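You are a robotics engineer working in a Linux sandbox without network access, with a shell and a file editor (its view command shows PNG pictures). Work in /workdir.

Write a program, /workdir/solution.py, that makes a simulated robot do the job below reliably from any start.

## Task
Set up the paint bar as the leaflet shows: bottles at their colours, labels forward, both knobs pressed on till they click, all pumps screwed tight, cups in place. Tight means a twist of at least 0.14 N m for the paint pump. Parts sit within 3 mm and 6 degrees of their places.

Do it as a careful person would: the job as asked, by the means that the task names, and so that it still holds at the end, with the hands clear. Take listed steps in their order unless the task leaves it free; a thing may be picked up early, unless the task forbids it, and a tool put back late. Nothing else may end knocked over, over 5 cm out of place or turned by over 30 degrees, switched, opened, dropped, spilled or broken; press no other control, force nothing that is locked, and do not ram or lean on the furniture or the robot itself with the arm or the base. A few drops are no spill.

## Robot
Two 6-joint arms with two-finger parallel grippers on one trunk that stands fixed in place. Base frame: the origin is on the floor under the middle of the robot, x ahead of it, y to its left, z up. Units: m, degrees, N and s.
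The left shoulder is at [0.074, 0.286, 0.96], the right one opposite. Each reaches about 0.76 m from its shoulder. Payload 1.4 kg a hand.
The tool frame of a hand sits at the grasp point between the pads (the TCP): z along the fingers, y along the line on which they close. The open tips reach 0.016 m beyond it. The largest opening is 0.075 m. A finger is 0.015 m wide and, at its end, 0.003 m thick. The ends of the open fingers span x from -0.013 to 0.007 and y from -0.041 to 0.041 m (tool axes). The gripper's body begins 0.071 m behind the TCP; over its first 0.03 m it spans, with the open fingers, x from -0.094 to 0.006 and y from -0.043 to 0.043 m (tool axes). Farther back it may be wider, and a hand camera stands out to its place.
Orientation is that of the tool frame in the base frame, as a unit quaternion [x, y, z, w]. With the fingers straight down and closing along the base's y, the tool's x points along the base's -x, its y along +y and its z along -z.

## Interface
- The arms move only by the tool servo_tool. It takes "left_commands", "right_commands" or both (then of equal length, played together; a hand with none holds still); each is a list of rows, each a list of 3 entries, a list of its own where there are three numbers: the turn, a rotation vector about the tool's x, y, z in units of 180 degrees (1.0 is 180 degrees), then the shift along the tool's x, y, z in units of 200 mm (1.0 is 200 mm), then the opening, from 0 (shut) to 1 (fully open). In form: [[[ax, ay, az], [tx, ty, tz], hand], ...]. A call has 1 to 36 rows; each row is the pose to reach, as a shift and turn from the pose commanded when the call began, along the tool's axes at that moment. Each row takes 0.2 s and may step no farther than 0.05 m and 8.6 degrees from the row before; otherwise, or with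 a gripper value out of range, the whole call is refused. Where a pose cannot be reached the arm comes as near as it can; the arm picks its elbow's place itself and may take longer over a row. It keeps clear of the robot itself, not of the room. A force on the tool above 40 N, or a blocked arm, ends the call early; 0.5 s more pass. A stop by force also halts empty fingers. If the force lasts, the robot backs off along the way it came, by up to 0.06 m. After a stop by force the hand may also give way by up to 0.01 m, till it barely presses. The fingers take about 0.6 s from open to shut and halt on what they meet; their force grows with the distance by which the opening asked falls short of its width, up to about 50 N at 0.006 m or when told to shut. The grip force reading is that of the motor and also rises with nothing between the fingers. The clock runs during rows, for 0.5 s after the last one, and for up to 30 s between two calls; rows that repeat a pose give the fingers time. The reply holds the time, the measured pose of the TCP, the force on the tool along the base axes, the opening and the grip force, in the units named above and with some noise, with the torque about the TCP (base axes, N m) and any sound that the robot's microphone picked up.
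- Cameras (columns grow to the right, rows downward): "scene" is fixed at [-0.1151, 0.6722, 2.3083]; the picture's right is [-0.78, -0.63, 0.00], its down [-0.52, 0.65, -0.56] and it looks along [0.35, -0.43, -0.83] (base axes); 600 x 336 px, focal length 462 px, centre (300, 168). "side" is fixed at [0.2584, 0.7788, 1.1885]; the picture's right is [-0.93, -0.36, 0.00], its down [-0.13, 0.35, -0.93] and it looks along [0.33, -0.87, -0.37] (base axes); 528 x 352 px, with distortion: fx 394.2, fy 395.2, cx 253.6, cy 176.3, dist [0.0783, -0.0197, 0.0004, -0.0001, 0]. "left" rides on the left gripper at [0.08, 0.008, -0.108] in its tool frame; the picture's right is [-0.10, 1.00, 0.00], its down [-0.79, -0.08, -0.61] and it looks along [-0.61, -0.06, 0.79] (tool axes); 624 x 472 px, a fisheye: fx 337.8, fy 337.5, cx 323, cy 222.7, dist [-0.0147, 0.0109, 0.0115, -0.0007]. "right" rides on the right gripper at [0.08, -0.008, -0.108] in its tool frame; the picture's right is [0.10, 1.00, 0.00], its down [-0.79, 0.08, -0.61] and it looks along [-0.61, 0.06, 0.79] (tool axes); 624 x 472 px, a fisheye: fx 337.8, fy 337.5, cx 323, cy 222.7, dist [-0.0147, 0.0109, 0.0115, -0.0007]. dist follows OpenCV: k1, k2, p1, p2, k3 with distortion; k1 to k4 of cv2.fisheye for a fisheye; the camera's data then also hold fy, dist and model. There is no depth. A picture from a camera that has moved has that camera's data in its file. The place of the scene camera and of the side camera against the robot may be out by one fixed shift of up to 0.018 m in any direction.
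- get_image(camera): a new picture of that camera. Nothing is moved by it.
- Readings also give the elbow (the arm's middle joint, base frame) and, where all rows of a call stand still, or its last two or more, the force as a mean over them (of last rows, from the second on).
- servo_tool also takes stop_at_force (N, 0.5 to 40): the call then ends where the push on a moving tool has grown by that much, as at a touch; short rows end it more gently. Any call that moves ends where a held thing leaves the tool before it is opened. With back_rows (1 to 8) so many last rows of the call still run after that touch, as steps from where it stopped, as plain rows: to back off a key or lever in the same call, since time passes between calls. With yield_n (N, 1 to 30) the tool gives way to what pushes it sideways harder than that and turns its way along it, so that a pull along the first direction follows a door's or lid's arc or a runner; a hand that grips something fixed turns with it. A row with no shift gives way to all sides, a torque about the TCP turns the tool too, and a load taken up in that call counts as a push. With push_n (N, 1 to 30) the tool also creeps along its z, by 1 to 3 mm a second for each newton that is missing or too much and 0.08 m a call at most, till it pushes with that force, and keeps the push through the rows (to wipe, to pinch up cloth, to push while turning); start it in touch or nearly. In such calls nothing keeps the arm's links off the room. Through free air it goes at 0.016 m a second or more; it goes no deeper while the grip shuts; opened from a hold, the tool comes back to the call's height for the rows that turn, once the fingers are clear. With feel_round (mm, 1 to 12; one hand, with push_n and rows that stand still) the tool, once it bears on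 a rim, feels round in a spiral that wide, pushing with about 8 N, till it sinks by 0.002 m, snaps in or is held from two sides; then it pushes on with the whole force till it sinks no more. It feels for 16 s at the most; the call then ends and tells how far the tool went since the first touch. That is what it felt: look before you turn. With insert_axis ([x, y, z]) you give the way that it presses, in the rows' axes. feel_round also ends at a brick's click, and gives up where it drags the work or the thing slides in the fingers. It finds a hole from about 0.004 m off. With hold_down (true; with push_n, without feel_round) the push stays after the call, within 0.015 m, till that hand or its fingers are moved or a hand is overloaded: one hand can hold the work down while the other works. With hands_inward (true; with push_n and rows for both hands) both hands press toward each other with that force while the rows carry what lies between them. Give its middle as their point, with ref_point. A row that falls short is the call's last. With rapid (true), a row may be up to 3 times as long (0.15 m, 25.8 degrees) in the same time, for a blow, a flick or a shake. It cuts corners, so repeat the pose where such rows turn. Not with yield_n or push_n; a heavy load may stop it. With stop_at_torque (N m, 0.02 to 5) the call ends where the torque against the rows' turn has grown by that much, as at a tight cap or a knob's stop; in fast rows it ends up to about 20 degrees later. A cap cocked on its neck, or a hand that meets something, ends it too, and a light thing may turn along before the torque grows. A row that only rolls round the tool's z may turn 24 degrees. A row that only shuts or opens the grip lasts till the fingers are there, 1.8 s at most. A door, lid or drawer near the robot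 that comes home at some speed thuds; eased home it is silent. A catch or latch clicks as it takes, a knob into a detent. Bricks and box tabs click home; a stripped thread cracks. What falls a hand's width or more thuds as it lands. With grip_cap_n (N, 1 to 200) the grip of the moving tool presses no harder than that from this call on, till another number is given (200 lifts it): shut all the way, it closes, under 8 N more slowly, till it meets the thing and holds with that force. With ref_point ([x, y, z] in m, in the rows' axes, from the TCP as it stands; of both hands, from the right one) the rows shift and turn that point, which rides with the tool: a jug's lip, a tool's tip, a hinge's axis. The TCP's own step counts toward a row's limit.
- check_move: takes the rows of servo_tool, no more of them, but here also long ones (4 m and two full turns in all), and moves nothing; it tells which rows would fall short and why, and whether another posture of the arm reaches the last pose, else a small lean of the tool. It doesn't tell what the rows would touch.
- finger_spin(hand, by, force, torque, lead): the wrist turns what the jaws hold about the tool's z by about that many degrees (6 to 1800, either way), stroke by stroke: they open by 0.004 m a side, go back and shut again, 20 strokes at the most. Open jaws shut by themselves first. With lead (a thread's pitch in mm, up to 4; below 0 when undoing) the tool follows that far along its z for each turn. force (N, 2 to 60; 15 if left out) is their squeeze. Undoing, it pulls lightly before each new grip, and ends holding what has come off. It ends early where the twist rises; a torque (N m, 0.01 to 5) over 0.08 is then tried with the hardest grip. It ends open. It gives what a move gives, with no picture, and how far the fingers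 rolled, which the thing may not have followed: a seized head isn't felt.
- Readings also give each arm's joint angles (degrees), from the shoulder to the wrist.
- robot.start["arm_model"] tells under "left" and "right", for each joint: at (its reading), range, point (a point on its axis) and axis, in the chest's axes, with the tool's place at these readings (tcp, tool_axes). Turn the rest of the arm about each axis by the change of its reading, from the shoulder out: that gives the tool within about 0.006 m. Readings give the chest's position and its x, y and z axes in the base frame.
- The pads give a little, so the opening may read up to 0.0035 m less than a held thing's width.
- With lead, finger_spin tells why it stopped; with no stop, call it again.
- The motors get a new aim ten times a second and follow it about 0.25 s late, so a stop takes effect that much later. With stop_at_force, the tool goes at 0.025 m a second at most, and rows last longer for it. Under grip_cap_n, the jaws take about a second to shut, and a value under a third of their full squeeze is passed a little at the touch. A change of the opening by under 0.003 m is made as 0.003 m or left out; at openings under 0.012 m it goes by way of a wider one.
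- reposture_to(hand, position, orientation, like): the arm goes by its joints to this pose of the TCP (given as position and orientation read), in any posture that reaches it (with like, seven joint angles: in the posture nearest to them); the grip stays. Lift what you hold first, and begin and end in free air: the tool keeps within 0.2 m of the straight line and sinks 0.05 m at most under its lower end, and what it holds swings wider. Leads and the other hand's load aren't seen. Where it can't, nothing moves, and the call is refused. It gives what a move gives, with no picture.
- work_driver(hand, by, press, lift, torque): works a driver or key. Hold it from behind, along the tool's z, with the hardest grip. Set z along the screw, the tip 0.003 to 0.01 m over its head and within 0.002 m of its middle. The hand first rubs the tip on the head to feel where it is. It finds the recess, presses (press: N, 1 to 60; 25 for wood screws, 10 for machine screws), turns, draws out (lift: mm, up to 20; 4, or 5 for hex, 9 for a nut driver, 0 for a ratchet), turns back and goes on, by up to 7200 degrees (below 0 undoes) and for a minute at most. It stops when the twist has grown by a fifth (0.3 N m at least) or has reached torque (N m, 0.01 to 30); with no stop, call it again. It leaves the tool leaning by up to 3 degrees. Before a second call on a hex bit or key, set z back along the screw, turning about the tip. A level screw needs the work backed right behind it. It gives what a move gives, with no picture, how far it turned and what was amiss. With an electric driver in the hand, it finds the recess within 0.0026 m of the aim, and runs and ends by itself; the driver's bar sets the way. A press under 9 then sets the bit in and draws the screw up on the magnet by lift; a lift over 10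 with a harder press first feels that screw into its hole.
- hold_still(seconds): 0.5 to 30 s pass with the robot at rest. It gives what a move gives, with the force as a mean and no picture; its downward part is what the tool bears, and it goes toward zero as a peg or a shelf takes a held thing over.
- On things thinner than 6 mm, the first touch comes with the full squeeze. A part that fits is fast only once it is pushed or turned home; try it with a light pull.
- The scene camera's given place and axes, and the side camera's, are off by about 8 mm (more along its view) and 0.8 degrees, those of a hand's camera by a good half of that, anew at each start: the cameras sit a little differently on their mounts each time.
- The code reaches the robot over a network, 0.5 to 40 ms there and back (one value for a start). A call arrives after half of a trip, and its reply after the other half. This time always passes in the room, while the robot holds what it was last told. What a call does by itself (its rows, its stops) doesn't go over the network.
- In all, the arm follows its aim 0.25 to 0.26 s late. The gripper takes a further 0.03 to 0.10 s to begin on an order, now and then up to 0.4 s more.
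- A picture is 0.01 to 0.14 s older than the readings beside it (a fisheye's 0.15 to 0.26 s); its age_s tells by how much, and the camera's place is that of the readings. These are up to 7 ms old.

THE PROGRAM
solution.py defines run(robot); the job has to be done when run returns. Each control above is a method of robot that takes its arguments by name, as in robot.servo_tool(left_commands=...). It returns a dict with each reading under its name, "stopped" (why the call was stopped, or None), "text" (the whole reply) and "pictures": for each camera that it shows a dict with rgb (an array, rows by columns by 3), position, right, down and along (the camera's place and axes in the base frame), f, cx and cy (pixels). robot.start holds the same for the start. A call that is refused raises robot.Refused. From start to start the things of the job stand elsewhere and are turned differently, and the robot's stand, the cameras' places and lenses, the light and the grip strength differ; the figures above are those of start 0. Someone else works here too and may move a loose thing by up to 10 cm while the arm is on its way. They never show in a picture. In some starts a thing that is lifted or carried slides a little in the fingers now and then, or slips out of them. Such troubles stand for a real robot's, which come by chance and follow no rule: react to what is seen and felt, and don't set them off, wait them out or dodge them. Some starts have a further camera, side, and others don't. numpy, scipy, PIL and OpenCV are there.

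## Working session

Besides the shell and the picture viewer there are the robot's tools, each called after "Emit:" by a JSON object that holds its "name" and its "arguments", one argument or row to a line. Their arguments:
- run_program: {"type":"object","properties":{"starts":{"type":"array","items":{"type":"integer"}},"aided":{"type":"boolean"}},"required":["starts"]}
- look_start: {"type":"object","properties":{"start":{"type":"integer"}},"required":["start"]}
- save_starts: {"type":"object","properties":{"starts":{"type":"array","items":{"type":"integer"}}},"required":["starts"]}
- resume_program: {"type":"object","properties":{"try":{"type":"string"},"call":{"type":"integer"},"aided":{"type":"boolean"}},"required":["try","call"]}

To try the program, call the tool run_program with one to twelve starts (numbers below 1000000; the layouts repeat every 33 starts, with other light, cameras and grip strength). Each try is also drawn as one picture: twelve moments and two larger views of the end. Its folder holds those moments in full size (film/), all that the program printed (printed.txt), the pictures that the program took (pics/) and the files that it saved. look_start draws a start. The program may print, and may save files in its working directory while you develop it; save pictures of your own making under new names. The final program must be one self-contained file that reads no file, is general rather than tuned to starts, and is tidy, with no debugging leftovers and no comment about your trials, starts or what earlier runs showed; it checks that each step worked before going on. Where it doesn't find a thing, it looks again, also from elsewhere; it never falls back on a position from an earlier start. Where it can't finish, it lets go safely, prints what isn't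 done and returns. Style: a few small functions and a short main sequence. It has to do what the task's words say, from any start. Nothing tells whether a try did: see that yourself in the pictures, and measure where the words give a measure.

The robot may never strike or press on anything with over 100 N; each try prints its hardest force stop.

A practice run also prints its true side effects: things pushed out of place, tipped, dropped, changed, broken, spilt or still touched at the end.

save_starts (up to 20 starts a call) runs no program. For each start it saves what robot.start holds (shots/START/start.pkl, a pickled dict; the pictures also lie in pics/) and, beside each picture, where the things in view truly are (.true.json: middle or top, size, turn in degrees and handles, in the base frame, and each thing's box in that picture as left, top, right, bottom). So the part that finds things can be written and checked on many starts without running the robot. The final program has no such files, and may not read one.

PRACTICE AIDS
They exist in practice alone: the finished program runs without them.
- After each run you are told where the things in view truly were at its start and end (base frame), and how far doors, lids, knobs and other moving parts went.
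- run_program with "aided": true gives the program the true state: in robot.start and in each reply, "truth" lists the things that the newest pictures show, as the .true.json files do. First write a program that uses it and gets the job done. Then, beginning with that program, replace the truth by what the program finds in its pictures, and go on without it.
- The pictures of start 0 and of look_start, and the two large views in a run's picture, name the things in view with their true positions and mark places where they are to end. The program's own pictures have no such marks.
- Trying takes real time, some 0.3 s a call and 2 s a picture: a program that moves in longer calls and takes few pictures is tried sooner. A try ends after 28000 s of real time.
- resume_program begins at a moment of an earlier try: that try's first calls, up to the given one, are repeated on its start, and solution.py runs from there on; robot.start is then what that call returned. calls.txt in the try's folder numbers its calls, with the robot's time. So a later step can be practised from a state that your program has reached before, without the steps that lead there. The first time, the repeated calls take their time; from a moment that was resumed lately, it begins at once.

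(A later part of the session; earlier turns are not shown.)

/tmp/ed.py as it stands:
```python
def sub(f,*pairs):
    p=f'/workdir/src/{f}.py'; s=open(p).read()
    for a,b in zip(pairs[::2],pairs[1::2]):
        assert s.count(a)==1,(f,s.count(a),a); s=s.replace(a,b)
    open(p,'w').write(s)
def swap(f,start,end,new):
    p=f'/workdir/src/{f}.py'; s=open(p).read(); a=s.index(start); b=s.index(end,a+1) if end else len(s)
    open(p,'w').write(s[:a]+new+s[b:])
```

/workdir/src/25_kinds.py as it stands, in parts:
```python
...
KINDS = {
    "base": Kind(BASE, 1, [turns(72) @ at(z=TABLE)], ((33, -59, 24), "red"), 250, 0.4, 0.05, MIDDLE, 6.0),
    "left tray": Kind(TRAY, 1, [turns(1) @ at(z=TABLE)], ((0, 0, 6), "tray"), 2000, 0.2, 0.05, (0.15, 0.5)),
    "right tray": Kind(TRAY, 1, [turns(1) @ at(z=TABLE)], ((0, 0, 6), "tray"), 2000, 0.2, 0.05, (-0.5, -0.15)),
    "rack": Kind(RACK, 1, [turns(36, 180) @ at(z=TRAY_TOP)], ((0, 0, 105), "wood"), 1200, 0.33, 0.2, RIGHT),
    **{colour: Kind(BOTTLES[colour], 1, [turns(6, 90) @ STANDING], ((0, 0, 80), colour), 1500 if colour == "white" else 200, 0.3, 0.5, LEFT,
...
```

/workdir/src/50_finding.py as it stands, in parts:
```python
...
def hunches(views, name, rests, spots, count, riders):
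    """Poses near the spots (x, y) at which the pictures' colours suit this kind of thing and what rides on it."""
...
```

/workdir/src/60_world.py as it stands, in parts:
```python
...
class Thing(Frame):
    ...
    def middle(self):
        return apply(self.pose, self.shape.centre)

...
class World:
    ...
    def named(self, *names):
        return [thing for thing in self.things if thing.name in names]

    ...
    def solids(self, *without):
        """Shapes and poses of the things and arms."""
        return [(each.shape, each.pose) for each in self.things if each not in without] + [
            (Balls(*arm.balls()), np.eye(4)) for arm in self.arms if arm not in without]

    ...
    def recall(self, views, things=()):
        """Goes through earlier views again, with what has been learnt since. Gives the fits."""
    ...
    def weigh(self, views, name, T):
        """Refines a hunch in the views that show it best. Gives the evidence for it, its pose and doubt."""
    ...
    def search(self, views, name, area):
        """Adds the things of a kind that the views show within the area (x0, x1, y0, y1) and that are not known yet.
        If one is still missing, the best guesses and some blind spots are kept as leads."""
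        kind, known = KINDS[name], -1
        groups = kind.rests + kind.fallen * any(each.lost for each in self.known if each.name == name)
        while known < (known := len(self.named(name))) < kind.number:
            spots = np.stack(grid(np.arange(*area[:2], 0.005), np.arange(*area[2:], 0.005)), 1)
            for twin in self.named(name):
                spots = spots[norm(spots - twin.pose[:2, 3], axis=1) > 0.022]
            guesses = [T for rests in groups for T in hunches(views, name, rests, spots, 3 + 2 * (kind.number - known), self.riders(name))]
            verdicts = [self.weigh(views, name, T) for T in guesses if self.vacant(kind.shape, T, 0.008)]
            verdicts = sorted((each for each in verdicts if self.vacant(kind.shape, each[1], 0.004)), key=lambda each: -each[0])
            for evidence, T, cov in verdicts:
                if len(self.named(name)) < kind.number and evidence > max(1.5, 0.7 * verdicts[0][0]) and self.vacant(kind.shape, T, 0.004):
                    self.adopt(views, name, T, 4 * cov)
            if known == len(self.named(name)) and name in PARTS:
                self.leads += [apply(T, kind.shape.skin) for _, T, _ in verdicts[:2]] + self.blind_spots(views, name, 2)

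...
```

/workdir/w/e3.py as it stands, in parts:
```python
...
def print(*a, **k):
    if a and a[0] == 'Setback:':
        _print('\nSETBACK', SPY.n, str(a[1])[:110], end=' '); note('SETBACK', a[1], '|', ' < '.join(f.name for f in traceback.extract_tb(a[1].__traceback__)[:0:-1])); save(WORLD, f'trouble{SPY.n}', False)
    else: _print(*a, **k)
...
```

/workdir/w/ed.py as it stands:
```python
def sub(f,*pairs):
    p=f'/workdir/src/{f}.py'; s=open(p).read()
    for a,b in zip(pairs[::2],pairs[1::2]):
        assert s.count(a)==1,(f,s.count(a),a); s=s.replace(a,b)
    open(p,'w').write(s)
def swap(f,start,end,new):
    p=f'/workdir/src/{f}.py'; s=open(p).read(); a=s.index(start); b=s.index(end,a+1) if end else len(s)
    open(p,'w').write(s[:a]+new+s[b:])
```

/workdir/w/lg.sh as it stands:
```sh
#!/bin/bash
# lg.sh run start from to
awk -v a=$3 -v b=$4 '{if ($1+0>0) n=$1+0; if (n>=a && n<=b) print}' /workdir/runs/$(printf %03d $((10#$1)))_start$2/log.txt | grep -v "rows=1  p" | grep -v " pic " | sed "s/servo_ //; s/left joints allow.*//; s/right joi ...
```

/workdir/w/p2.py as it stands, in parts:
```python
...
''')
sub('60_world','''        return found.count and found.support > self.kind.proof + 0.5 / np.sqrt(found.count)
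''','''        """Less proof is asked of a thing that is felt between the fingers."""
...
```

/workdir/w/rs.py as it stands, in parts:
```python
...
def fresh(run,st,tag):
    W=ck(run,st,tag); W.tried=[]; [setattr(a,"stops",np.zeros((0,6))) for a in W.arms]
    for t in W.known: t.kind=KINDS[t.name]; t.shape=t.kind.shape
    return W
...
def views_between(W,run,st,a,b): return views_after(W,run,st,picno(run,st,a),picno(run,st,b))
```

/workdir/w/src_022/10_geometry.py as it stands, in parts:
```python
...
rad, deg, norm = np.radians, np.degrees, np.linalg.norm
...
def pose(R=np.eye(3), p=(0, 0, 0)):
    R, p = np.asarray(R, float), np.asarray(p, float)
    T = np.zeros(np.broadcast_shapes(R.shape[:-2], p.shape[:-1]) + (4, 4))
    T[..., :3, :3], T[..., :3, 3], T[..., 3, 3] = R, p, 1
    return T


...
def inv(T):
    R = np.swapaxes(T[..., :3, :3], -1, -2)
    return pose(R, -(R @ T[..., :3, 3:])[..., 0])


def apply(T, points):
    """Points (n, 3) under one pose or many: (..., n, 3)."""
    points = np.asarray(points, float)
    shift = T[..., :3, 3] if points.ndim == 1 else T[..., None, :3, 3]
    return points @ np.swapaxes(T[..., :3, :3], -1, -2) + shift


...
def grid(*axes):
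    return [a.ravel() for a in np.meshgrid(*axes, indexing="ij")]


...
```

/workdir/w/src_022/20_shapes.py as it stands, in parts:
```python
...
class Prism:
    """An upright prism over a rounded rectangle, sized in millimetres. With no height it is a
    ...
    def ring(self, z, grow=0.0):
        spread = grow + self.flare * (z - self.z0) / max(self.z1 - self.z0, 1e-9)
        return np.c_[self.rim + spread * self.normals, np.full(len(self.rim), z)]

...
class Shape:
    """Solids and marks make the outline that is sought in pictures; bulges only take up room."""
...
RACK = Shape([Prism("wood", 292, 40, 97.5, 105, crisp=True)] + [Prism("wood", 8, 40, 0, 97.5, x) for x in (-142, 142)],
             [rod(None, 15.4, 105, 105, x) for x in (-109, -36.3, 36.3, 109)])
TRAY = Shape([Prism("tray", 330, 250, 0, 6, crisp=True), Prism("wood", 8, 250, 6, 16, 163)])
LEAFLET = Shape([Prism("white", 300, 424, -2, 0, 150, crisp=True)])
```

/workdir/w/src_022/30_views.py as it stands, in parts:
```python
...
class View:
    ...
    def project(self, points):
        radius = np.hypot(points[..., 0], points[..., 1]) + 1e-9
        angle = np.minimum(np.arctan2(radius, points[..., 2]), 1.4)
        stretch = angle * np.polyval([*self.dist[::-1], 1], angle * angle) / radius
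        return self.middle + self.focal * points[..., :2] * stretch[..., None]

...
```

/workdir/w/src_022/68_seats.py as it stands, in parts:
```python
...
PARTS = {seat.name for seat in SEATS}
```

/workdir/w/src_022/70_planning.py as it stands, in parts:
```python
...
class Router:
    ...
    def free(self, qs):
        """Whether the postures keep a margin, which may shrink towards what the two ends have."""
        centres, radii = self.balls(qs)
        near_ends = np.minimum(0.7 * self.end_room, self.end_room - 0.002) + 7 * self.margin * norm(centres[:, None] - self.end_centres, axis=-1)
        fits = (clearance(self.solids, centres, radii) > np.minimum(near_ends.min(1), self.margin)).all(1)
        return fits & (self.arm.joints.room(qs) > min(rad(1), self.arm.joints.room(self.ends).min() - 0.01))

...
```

```bash
cd /workdir; sed -n 1,82p src/30_views.py; sed -n '/^class Prism/,/^STATIONS/p' src/20_shapes.py; sed -n '/^class Balls/,/^def clearance/p;/^def unhidden/,$p' src/22_body.py
```

```text
# ---------------------------------------------------------------- pictures

def hand_parts(width):
    """The corners of the hand's convex parts in the tool frame: three for each finger, then the body."""
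    slices = ((0.016, -0.002, 0.003), (-0.010, -0.026, 0.007), (-0.035, -0.050, 0.017), (-0.058, -0.094, 0.024))
    rings = [[(x, y, z) for x in (back, 0.007) for y in (width / 2, width / 2 + thick)] for z, back, thick in slices]
    parts = [np.array(a + b) * [1, way, 1] for way in (1, -1) for a, b in zip(rings, rings[1:])]
    return parts + [np.stack(grid((-0.094, 0.006), (-0.048, 0, 0.048), (-0.057, -0.09, -0.13)), 1)]


class View:
    """A picture of a hand camera, with the camera's pose and a mask of what its own hand leaves free."""

    def __init__(self, picture, width, mount):
        self.rgb, self.dist = np.ascontiguousarray(picture["rgb"]), picture["dist"]
        self.focal, self.middle = np.array([picture["f"], picture["fy"]]), np.array([picture["cx"], picture["cy"]])
        self.camera, self.table = np.eye(4), np.full(3, 140.0)
        self.free = np.zeros(self.rgb.shape[:2], np.uint8)
        self.free[3:-3, 3:-3] = 1
        for part in hand_parts(width) if mount is not None else ():
            corners = apply(inv(mount), part)
            outline = cv2.convexHull(self.project((corners + corners[:, None]).reshape(-1, 3)).astype(np.int32))
            cv2.fillConvexPoly(self.free, outline, 0)
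            cv2.polylines(self.free, [outline], True, 0, 7)

    def project(self, points):
        radius = np.hypot(points[..., 0], points[..., 1]) + 1e-9
        angle = np.minimum(np.arctan2(radius, points[..., 2]), 1.4)
        stretch = angle * np.polyval([*self.dist[::-1], 1], angle * angle) / radius
        return self.middle + self.focal * points[..., :2] * stretch[..., None]

    def pixels(self, points):
        return self.project(apply(inv(self.camera), points))

    def index(self, pixels):
        height, width = self.free.shape
        return np.clip(pixels[..., 1] + 0.5, 0, height - 1).astype(int), np.clip(pixels[..., 0] + 0.5, 0, width - 1).astype(int)

    def shows(self, pixels):
        return self.free[self.index(pixels)] > 0

    def sees(self, points, others):
        """Which of the points the picture shows, with these shapes at these poses in the way."""
        seen = self.shows(self.pixels(points))
        seen[seen] = unhidden(self.camera[:3, 3], points[seen], others)
        return seen

    def colours(self, pixels):
        flat = pixels.reshape(len(pixels), -1, 2).astype(np.float32)
        found = cv2.remap(self.rgb, flat, None, cv2.INTER_LINEAR, borderMode=cv2.BORDER_REPLICATE)
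        return found.reshape(pixels.shape[:-1] + (3,)).astype(np.float32)

    @cached_property
    def chances(self):
        """For each paint, how likely each pixel shows it (0 to 255, at half size)."""
        tints = tint(cv2.resize(self.rgb, None, fx=0.5, fy=0.5, interpolation=cv2.INTER_AREA) / np.float32(self.table), np.float32(1))
        likely = np.stack([(1 + strangeness(tints, k) / 8) ** -5.5 / PAINT_SPREAD[k].prod() for k in PAINT.values()], -1)
        return (255 * likely / (likely.sum(-1, keepdims=True) + 3)).astype(np.uint8)

    def votes(self, points, paints):
        """How well the picture agrees that the points have these paints, and whether it shows them at all."""
        rows, columns = self.index(self.pixels(points))
        shown = self.free[rows, columns]
        return self.chances[rows // 2, columns // 2, paints] * shown / 255, shown

    def edges_near(self, pixels, normals, paints, reach):
        """The best edges across each normal: their offsets in pixels, and their merits from 0 to 1."""
        steps = np.arange(-reach - 3, reach + 4)
        line = pixels[:, None] + steps[:, None] * normals[:, None]
        sideways = np.array([-2.0, -1, 0, 1, 2])[:, None, None] * (normals[:, ::-1] * [1, -1])[:, None, None]
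        colours = self.colours(line[:, None] + sideways).mean(1)
        change = norm(colours[:, 2:] - colours[:, :-2], axis=-1)
        before, here, after = change[:, 1:-3], change[:, 2:-2], change[:, 3:-1]
        inner, outer = tint(colours[:, 1:-5], self.table), tint(colours[:, 5:-1], self.table)
        contrast = np.minimum(norm((inner - outer) * [2, 2, 1], axis=-1), 2.5 * here / (colours[:, 3:-3].mean(-1) + 25))
        merits = contrast ** 2 / (contrast ** 2 + 0.15 ** 2) * (here >= before) * (here > after) * self.shows(line[:, 3:-3])
        inside = np.minimum(strangeness(inner, paints[:, None]), strangeness(tint(colours[:, :-6], self.table), paints[:, None]))
        alike = np.exp(-norm((inner - outer)[..., :2], axis=-1) / 0.08)
        merits *= np.where(paints[:, None] < 0, 0.7, (1 - 0.5 * alike) / (1 + (inside / 14) ** 2))
        offsets = steps[3:-3] + np.clip((before - after) / (2 * (before + after - 2 * here) - 1e-6), -0.5, 0.5)
        best = np.argsort(-merits, 1)[:, :2 + reach // 4]
        return np.take_along_axis(offsets, best, 1), np.take_along_axis(merits, best, 1)
class Prism:
    """An upright prism over a rounded rectangle, sized in millimetres. With no height it is a
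    mark on a face: a patch of paint or, with no paint, the rim of a hollow."""

    def __init__(self, paint, length, width, z0, z1, x=0.0, y=0.0, corner=0.0, flare=0.0, crisp=False):
        self.paint, self.crisp = paint, crisp
        self.middle, self.half = np.array([x, y]) / 1e3, np.array([length, width]) / 2e3
        self.z0, self.z1, self.corner, self.flare = z0 / 1e3, z1 / 1e3, corner / 1e3, flare / 2e3
        self.round = self.corner >= self.half.min()
        self.rim, self.normals = self.outline()

    def support(self, normals):
        return self.middle + np.sign(normals) * (self.half - self.corner) + self.corner * normals

    def outline(self):
        if self.round:
            angles = np.linspace(0, 2 * np.pi, int(12 + 900 * self.corner), endpoint=False)
            normals = np.stack([np.cos(angles), np.sin(angles)], 1)
            return self.middle + self.corner * normals, normals
        points, normals = [], []
        for normal in np.array([[1.0, 0], [0, 1], [-1, 0], [0, -1]]):
            along = normal[::-1] * (self.half - self.corner)
            count = int(1 + 25 * np.sqrt(2 * norm(along)))
            points += [self.middle + normal * self.half + s * along for s in (np.arange(count) + 0.5) * 2 / count - 1]
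            normals += [normal] * count
        return np.array(points), np.array(normals)

    def ring(self, z, grow=0.0):
        spread = grow + self.flare * (z - self.z0) / max(self.z1 - self.z0, 1e-9)
        return np.c_[self.rim + spread * self.normals, np.full(len(self.rim), z)]

    def limbs(self, eye):
        """The two upright outlines as seen from the eye: points, tangents, outward normals."""
        slope = self.flare / (self.z1 - self.z0)
        shares = (np.arange(count := int(2 + 130 * (self.z1 - self.z0))) + 0.5) / count
        for turn in (1, -1):
            foot = self.middle
            for _ in range(3):
                sight = eye[:2] - foot
                tilt = np.clip(slope * (eye[2] - self.z0) / max(norm(sight), 1e-6), -1, 1)
                normal = rot(2, turn * np.arccos(tilt))[:2, :2] @ unit(sight)
                foot = self.support(normal)
            up = np.r_[self.flare * normal, self.z1 - self.z0]
            if abs(tilt) < 0.9:
                yield np.r_[foot, self.z0] + np.outer(shares, up), unit(up), np.r_[normal, 0]

    def edges(self, eye):
        """What the eye sees of it: (points, tangents, outward directions, paint inside or None)."""
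        out = np.c_[self.normals, 0 * self.normals[:, 0]]
        along = np.cross(UP, out)
        if self.z0 == self.z1:
            if eye[2] > self.z1:
                yield self.ring(self.z1), along, out if self.paint else -out, self.paint
            return
        for z, way in ((self.z1, UP), (self.z0, -UP)):
            points = self.ring(z)
            wall = ((eye - points) * (out - UP * self.flare / (self.z1 - self.z0))).sum(1) > 0
            if (eye - points[0]) @ way <= 0:
                yield points[wall], along[wall], way, self.paint
                continue
            yield points[~wall], along[~wall], out[~wall], self.paint
            if self.crisp and z == self.z1:
                wall &= (unit(eye - points) * out).sum(1) * (self.z1 - self.z0) > 0.007 * norm(eye - points, axis=1)
                yield points[wall], along[wall], out[wall], None
        for limb in self.limbs(eye):
            yield *limb, self.paint

    def distance(self, points):
        flare = self.flare * np.clip((points[..., 2] - self.z0) / (self.z1 - self.z0), 0, 1)
        d = abs(points[..., :2] - self.middle) - (self.half - self.corner)
        side = norm(np.maximum(d, 0), axis=-1) + np.minimum(d.max(-1), 0) - self.corner - flare
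        end = np.maximum(self.z0 - points[..., 2], points[..., 2] - self.z1)
        return np.hypot(np.maximum(side, 0), np.maximum(end, 0)) + np.minimum(np.maximum(side, end), 0)

    def hides(self, eye, points):
        """Which of the points lie behind it, seen from the eye."""
        ray = points - eye + 1e-9
        half = self.half - 0.0005 - (0 if self.round else 0.3 * self.corner)
        low, high = np.r_[self.middle - half, self.z0 + 0.0005], np.r_[self.middle + half, self.z1 - 0.0005]
        a, b = (low - eye) / ray, (high - eye) / ray
        enter, leave = np.minimum(a, b).max(1), np.maximum(a, b).min(1)
        if self.round:
            square = (ray[:, :2] ** 2).sum(1)
            nearest = ray[:, :2] @ (self.middle - eye[:2]) / square
            miss = norm(eye[:2] + nearest[:, None] * ray[:, :2] - self.middle, axis=1)
            chord = np.sqrt(np.maximum(half[0] ** 2 - miss ** 2, 0) / square)
            enter, leave = np.maximum(enter, nearest - chord), np.minimum(leave, nearest + chord)
        return np.maximum(enter, 0) < np.minimum(leave, 1)


def rod(paint, width, z0, z1, x=0.0, y=0.0, flare=0.0):
    return Prism(paint, width, width, z0, z1, x, y, width / 2, flare)


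class Shape:
    """Solids and marks make the outline that is sought in pictures; bulges only take up room."""

    def __init__(self, solids, marks=(), bulges=()):
        self.solids, self.marks, self.bulk = solids, marks, (*solids, *bulges)
        self.skin = corners = np.concatenate([s.ring(z)[::2] for s in self.bulk for z in np.linspace(s.z0, s.z1, int(2 + 25 * (s.z1 - s.z0)))])
        self.centre = (corners.min(0) + corners.max(0)) / 2
        self.half = (corners.max(0) - corners.min(0)) / 2

    def edges(self, eye):
        parts = [e for prism in (*self.solids, *self.marks) for e in prism.edges(eye)]
        points, tangents, outwards = (np.concatenate([np.broadcast_to(e[k], e[0].shape) for e in parts]) for k in range(3))
        paints = np.concatenate([np.full(len(e[0]), PAINT.get(e[3], -1)) for e in parts])
        return points, tangents, outwards, paints

    def distance(self, points):
        return np.min([s.distance(points) for s in self.bulk], 0)

    def hides(self, eye, points):
        return np.any([s.hides(eye, points) for s in self.solids], 0)


class Fingers:
    """The outline of the two fingers as the hand's own camera sees it."""

    LINES = (((5.2, 3.5, 14), (5.2, 6.35, -2), (0, 1, 0), 8), ((5.2, 6.7, -8), (5.3, 19.05, -38), (0, 1, 0), 8),
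             ((-4.8, 0, 13), (-11.8, 0, 6), (0, -1, 0), 8), ((-19.7, 0.3, -2), (-40.5, 1.7, -25), (0, -1, 0), 8),
             ((5.2, 0.7, 15.7), (5.2, 2, 15.7), (0.5, 0, 1), 2))

    def __init__(self, width):
        self.width, self.centre, self.half = width, np.zeros(3), np.zeros(3)

    def edges(self, eye):
        rows = [np.array([(a + share * np.subtract(b, a)) / 1e3 + (0, self.width / 2, 0), unit(np.subtract(b, a)), out]) * (1, way, 1)
                for a, b, out, count in self.LINES for share in np.linspace(0.12, 0.88, count) for way in (1, -1)]
        return *np.swapaxes(rows, 0, 1), np.full(len(rows), PAINT["black"])

    def hides(self, eye, points):
        return np.zeros(len(points), bool)


COLOURS = ("white", "yellow", "red", "blue")
STATIONS = (-99, -33, 33, 99)
class Balls:
    """An arm as something that is in the way or hides things."""

    def __init__(self, centres, radii):
        self.centres, self.radii = centres, radii
        low, high = (centres - radii[:, None]).min(0), (centres + radii[:, None]).max(0)
        self.centre, self.half = (low + high) / 2, (high - low) / 2

    def distance(self, points):
        return (cdist(points, self.centres) - self.radii).min(-1)

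    def hides(self, eye, points):
        rays, centres = points - eye, self.centres - eye
        along = np.clip(rays @ centres.T / (rays ** 2).sum(1)[:, None], 0, 1)
        return (norm(along[..., None] * rays[:, None] - centres, axis=-1) < self.radii + 0.001).any(1)


TRUNK = Shape([Prism(None, 400, 960, 500, 905, -45)] + [rod(None, 150, 905, 1030, 60, 300 * way) for way in SIDES.values()])
TABLE_TOP = Shape([Prism(None, 1000, 2400, -60, 0, 500)])
ROOMY = 0.04


def clearance(solids, centres, radii=0.0):
def unhidden(eye, points, solids):
    """Which of the points the eye sees past the solids."""
    seen = np.ones(len(points), bool)
    for shape, T in solids:
        rays, centre = points[seen] - eye, apply(T, shape.centre) - eye
        if (norm(np.cross(unit(rays), centre), axis=1) < norm(shape.half)).any():
            seen[seen] = ~shape.hides(apply(inv(T), eye), apply(inv(T), points[seen]))
    return seen
```

```bash
cd /workdir/w; cat > _p.py <<'EOF'
from ed import *
sub('30_views','''        self.free = np.zeros(self.rgb.shape[:2], np.uint8)
''','''        self.free = self.voting = np.zeros(self.rgb.shape[:2], np.uint8)
''','''    def votes(self, points, paints):''','''    def explain(self, solids):
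        """Keeps the pixels in which these shapes at these poses appear from voting."""
        self.voting = self.free.copy()
        for shape, T in solids:
            for prism in shape.solids:
                corners = apply(inv(self.camera) @ T, np.r_[prism.ring(prism.z0, 0.001), prism.ring(prism.z1, 0.001)])
                if len(corners := corners[corners[:, 2] > 0.02]):
                    cv2.fillConvexPoly(self.voting, cv2.convexHull(self.project(corners).astype(np.int32)), 0)

    def votes(self, points, paints):''','shown = self.free[rows, columns]','shown = self.voting[rows, columns]')
EOF
python _p.py; cat > t76.py <<'EOF'
from rs import *
import time
LIP=Shape(TRAY.solids[1:]); LEGS=Shape(RACK.solids[1:])
for st,tag,a,b,true in ((39,'trouble1152',1152,1258,(0.70,-0.40)),(39,'trouble1258',1258,1359,(0.70,-0.40)),(39,'survey',0,103,(0.70,-0.40)),(59,'survey',0,100,(0.69,-0.43)),(32,'survey',0,104,(0.65,-0.45)),(54,'trouble119',119,215,(0.42,-0.39))):
    W=fresh(22,st,tag); W.setbacks=1; V=views_between(W,22,st,a,b); W.recall(V,[W.base]); W.recall(V)
    kind=KINDS['pump']; spots=np.stack(grid(np.arange(W.edge,0.85,0.005),np.arange(-0.77,0.6,0.005)),1)
    for tw in W.named('pump'): spots=spots[norm(spots-tw.pose[:2,3],axis=1)>0.022]
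    A=[(t.shape,t.pose) for t in W.named('leaflet',*PARTS)]; B=A+[(LIP,t.pose) for t in W.named('right tray')]+[(t.shape,t.pose) for t in W.named('rack')]
    for nv in (16,len(V)):
      for lab,S in (('none',[]),('parts',A),('all',B)):
        for v in V: v.explain(S)
        out=[]
        for T in hunches(V[:nv],'pump',kind.rests[0],spots,5,[]):
            if norm(T[:2,3]-true)<0.05: out.append('%.1f'%W.weigh(V[:nv],'pump',T)[0])
            else: out.append('.')
        print(st if lab=='none' else '',nv,lab,' '.join(out),end=' | ')
      print()
EOF
python t76.py
```

```text
39 16 none . 1.1 . . . |  16 parts 1.1 2.2 -3.3 -0.3 -1.8 |  16 all 1.1 -2.8 -1.7 -0.6 -3.2 | 
39 28 none . . -0.4 . . |  28 parts -1.9 -3.8 -2.9 -2.4 -3.9 |  28 all -0.7 -2.5 -4.3 -3.1 -0.3 | 
39 16 none . 1.8 . . -0.8 |  16 parts 1.8 -0.8 -3.5 -1.4 -4.0 |  16 all -0.0 0.6 2.9 -0.4 -2.3 | 
39 28 none . . . . . |  28 parts -0.8 . -4.3 -4.2 -3.9 |  28 all 2.2 -1.9 -3.2 -4.4 -3.4 | 
39 16 none . 2.5 . . . |  16 parts 2.5 -2.9 -2.7 -0.8 -3.2 |  16 all 0.7 3.0 -3.0 -0.7 -2.7 | 
39 28 none . . . -1.4 . |  28 parts -1.4 -3.4 -3.4 2.4 -3.2 |  28 all 2.7 -0.5 -4.3 -0.6 -4.3 | 
59 16 none . . . . . |  16 parts -3.3 -1.6 . -3.1 -3.7 |  16 all -3.3 -0.1 -3.0 -0.3 . | 
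59 28 none . . . . . |  28 parts -3.9 -2.3 -2.8 -3.4 -3.7 |  28 all -2.1 -4.1 -2.9 -3.6 -3.4 | 
32 16 none . . . . . |  16 parts -2.6 2.0 . -0.9 -3.8 |  16 all 3.8 3.3 3.7 -2.4 -2.6 | 
32 30 none . . . . . |  30 parts -2.1 3.4 -1.1 -3.3 4.0 |  30 all 2.9 3.7 -2.3 3.7 -4.3 | 
54 16 none . . . . . |  16 parts . . . . . |  16 all . . . . . | 
54 26 none . . . . . |  26 parts . . . . . |  26 all . . . . . | 
```

```bash
cd /workdir/w; cat > _p.py <<'EOF'
from ed import *
sub('20_shapes','''TRAY = Shape([Prism("tray", 330, 250, 0, 6, crisp=True), Prism("wood", 8, 250, 6, 16, 163)])''','''LIP = Shape([Prism("wood", 8, 250, 6, 16, 163)])
TRAY = Shape([Prism("tray", 330, 250, 0, 6, crisp=True), *LIP.solids])''')
sub('60_world','''            guesses = [T for rests''','''            for view in views if self.surveys else ():
                view.explain([(LIP if "tray" in each.name else each.shape, each.pose) for each in self.things if each is not self.base])
            guesses = [T for rests''')
EOF
python _p.py; python - <<'EOF'
from rs import *
for tag in ('survey','white0','trouble962','pump8','trouble1307'):
    W=fresh(22,54,tag); print(tag,[(t.middle.round(3).tolist(),t.pose[:3,2].round(1).tolist(),'LOST'*t.lost) for t in W.known if t.name=='pump' and not t.parent])
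EOF
W=170 ./lg.sh 22 54 100 120 | cut -c1-170 | tail -14;  W=170 ./lg.sh 22 33 90 103 | cut -c1-170 | tail -8
```

```text
106 t=163.1 l rows=1 {'grip_cap_n': 200} p=[614.7 309.2 871. ] F=[0.6, 0.6, -0.4] w=23.1 
107 t=164.6 l rows=5 p=[613.9 308.5 902. ] F=[-1.2, -0.4, -3.9] w=23.1 err=[-0.7 -0.6 1. ] 0.2 
# look 109 l whi 0.45/68(2)
# width 23.1 white true [-288. 224. 104.] yaw -81 tilt 0 z [0.776, 0.913] | mine [-285.5 229.7 105.2] yaw -81.5 tilt 1.4
110 t=167.0 l rows=4 p=[609. 279.8 953.2] F=[0.4, 0.0, -2.7] w=23.1 err=[ 1.6 -0.2 -0.8] 0.3 
111 t=170.3 l rows=14 p=[528.1 140.3 922.8] F=[0.5, -0.4, -2.8] w=23.1 err=[-2.1 -2.2 6.8] 1.1 
112 t=172.1 l rows=6 p=[425.6 111.3 898.7] F=[0.2, -0.9, -2.0] w=23.1 err=[ 2.2 -4.9 -2.9] 0.6 
113 t=176.7 r rows=20 p=[469.3 -22.7 883.9] F=[-0.3, 0.5, -0.3] w=75.0 err=[7.3 0.4 4.7] 2.8 
114 t=177.6 l rows=2 p=[423.3 116. 896.2] F=[1.3, -1.2, -1.4] w=23.1 err=[-0. -2.2 -0.2] 0.3 
115 t=178.5 l rows=2 p=[423.5 120.7 897. ] F=[-0.3, -1.9, -2.3] w=23.1 err=[-0.7 0.7 0.6] 0.1 
# look 117 l bas 0.35/36!(2) whi 0.50/72(1)
# look 119 r bas 0.14/138!(2) whi 0.26/78!(3)
# SETBACK the white is not to be seen over its seat | line_up < lower_in < insert < install
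# [trouble119] call 119 t=180 cpu=35
95 t=134.9 r rows=1 {'grip_cap_n': 200} p=[ 268.7 -475.4 1034.6] F=[0.5, 0.0, 0.2] w=74.9 
96 t=139.1 r rows=18 p=[464.3 -79.7 937.6] F=[0.4, -0.3, 0.2] w=74.9 err=[4. 0.6 4. ] 1.4 
97 t=140.3 l rows=3 p=[428. 11.8 903.9] F=[-0.5, 0.8, -2.7] w=23.4 err=[-1. 2.6 3.3] 0.3 
98 t=141.2 l rows=2 p=[428.3 11.3 897.7] F=[-0.9, 1.6, -2.3] w=23.4 err=[-0.7 2.1 -2.9] 0.7 
# look 100 l bas 0.29/77!(5) whi 0.33/52(3)
# look 102 r bas 0.32/105!(13) whi 0.66/57(2)
# SETBACK the white is not to be seen over its seat | line_up < lower_in < insert < install
# [trouble102] call 102 t=143 cpu=31Traceback (most recent call last):
  File "<stdin>", line 3, in <module>
TypeError: can't multiply sequence by non-int of type 'numpy.bool'
```

```bash
cd /workdir; ls; wc -l src/*.py; df -h . | tail -1; ls runs | tail -12; cat w/build.py
```

```text
pics
runs
shots
solution.py
src
start0
w
    13 src/00_head.py
   151 src/10_geometry.py
    39 src/15_paints.py
   164 src/20_shapes.py
    82 src/22_body.py
    32 src/25_kinds.py
   144 src/30_views.py
   116 src/40_belief.py
   122 src/50_finding.py
   189 src/55_arm.py
   269 src/60_world.py
    71 src/65_grips.py
    17 src/68_seats.py
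   260 src/70_planning.py
   117 src/75_looking.py
   443 src/80_handling.py
    81 src/90_main.py
  2310 total
/dev/vda        252G   18G   64G  22% /
021_start29
021_start30
022_start31
022_start32
022_start33
022_start39
022_start42
022_start54
022_start59
022_start61
022_start62
022_start63
import glob
def source(upto='99'): return ''.join(open(f).read() for f in sorted(glob.glob('/workdir/src/*.py')) if f.split('/')[-1][:2]<=upto)
if __name__=='__main__':
    import sys
    s=source()
    if sys.argv[1]!='final': s='''__name__ = 'sol'
import sys
class _M:
    def __getattr__(s, n):
        if n not in globals(): raise AttributeError(n)
        return globals()[n]
sys.modules['sol'] = _M()
'''+s+open('/workdir/w/h.py').read()+open(sys.argv[1]).read()
    compile(s,'solution.py','exec'); open('/workdir/solution.py','w').write(s)
```

```bash
cd /workdir; cat src/90_main.py; cat w/e3.py
```

```text
# ---------------------------------------------------------------- when something has gone wrong

def draw_clear(world, arm):
    """Raises the load straight up till it is free of the other things."""
    thing = arm.load
    raised = shifted(thing.pose, np.outer(np.arange(0, 0.13, 0.01), UP))
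    free = clearance(world.solids(thing, *world.arms), apply(raised, thing.shape.skin)).min(1) > 0.005
    arm.glide(raised[free.argmax()] @ inv(thing.local), 0.01)


def seek_dropped(world, arm):
    """Looks whether what has left the hand is still there, or has dropped into the seat under it."""
    thing = arm.load
    let_go(arm, WIDEST / 2)
    for place in (world.base.pose @ nearest_place(world, seat, thing.pose) for seat in SEATS if seat.name == thing.name):
        if norm((place - thing.pose)[:2, 3]) < 0.012:
            thing.put(None, place, thing.play(2))
    thing.lost = thing not in world.look(arm, thing)


def check_load(world, arm):
    """Where the load is not seen where it is thought to be, it is sought where it was gripped."""
    thing = arm.load
    if thing not in world.look(arm, thing) and world.setbacks > 1:
        thing.put(arm.joints, arm.pose @ inv(arm.hold["pose"]), thing.play(4))
        thing.trust(0.1)
        world.look(arm, thing)
    draw_clear(world, arm)


def take_stock(world):
    """Gets the hands clear, and looks the table over anew."""
    for arm in world.arms:
        if arm.load and arm.width < 0.002:
            seek_dropped(world, arm)
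        elif arm.load:
            check_load(world, arm)
        elif clearance(world.obstacles(arm), *arm.balls()).min() < 0.003:
            arm.back_off()
    survey(world)


def persist(world, step, *arguments):
    """Does a step. After a setback it takes stock and tries again. Tells whether it was done."""
    world.tried = []
    for world.setbacks in range(9):
        try:
            if world.setbacks:
                take_stock(world)
            step(world, *arguments)
            return True
        except Trouble as trouble:
            print("Setback:", trouble)
    return False


# ---------------------------------------------------------------- the job

def is_done(world, seat):
    thing = occupant(world, seat)
    return bool(thing) and (thing.fast or seat.name not in FASTEN)


def install(world, seat):
    if not any(thing.parent is world.base for thing in world.things):
        place_base(world)
    if not occupant(world, seat):
        insert(world, fetch(world, seat), seat)
    if not is_done(world, seat):
        FASTEN[seat.name](world, occupant(world, seat))


def run(robot):
    world = World(robot)
    if persist(world, survey):
        for seat in SEATS:
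            if not persist(world, install, seat):
                break
    persist(world, free_hands)
    undone = [seat.name for seat in SEATS if not is_done(world, seat)]
    print("Not done: " + ", ".join(undone) if undone else "The paint bar is set up.")
_take = take
def take(world, plan, thing, *h):
    note('take', thing.name, plan.arm.side, 'cost %.1f tilt %.0f w %.0f' % (plan.cost, deg(np.arccos(-(thing.pose @ plan.grip['pose'])[2, 2])), 1e3 * plan.grip['width']), 'signs', thing.signs[:4]); _take(world, plan, thing, *h); note('width %.1f' % (1e3 * plan.arm.width), true_of(world, thing))
_print = print
def print(*a, **k):
    if a and a[0] == 'Setback:':
        _print('\nSETBACK', SPY.n, str(a[1])[:110], end=' '); note('SETBACK', a[1], '|', ' < '.join(f.name for f in traceback.extract_tb(a[1].__traceback__)[:0:-1])); save(WORLD, f'trouble{SPY.n}', False)
    else: _print(*a, **k)
_survey = survey
def survey(world):
    _survey(world); m = [(n, k.number - len(world.named(n))) for n, k in KINDS.items() if len(world.named(n)) < k.number]; note('missing', m)
    if m: print('missing', m, end=' ')
def run(robot):
    global WORLD
    WORLD = world = begin(robot); ok = True
    if not world.things:
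        ok = persist(world, survey); save(world, 'survey')
    for k, seat in enumerate(SEATS):
        if is_done(world, seat): continue
        if not ok or not (ok := persist(world, install, seat)): break
        note('done', true_of(world, occupant(world, seat))); save(world, f'{seat.name}{k}')
    persist(world, free_hands); save(world, 'end')
    print('\nundone', [seat.name for seat in SEATS if not is_done(world, seat)], 'cpu %.0f' % time.process_time())
```

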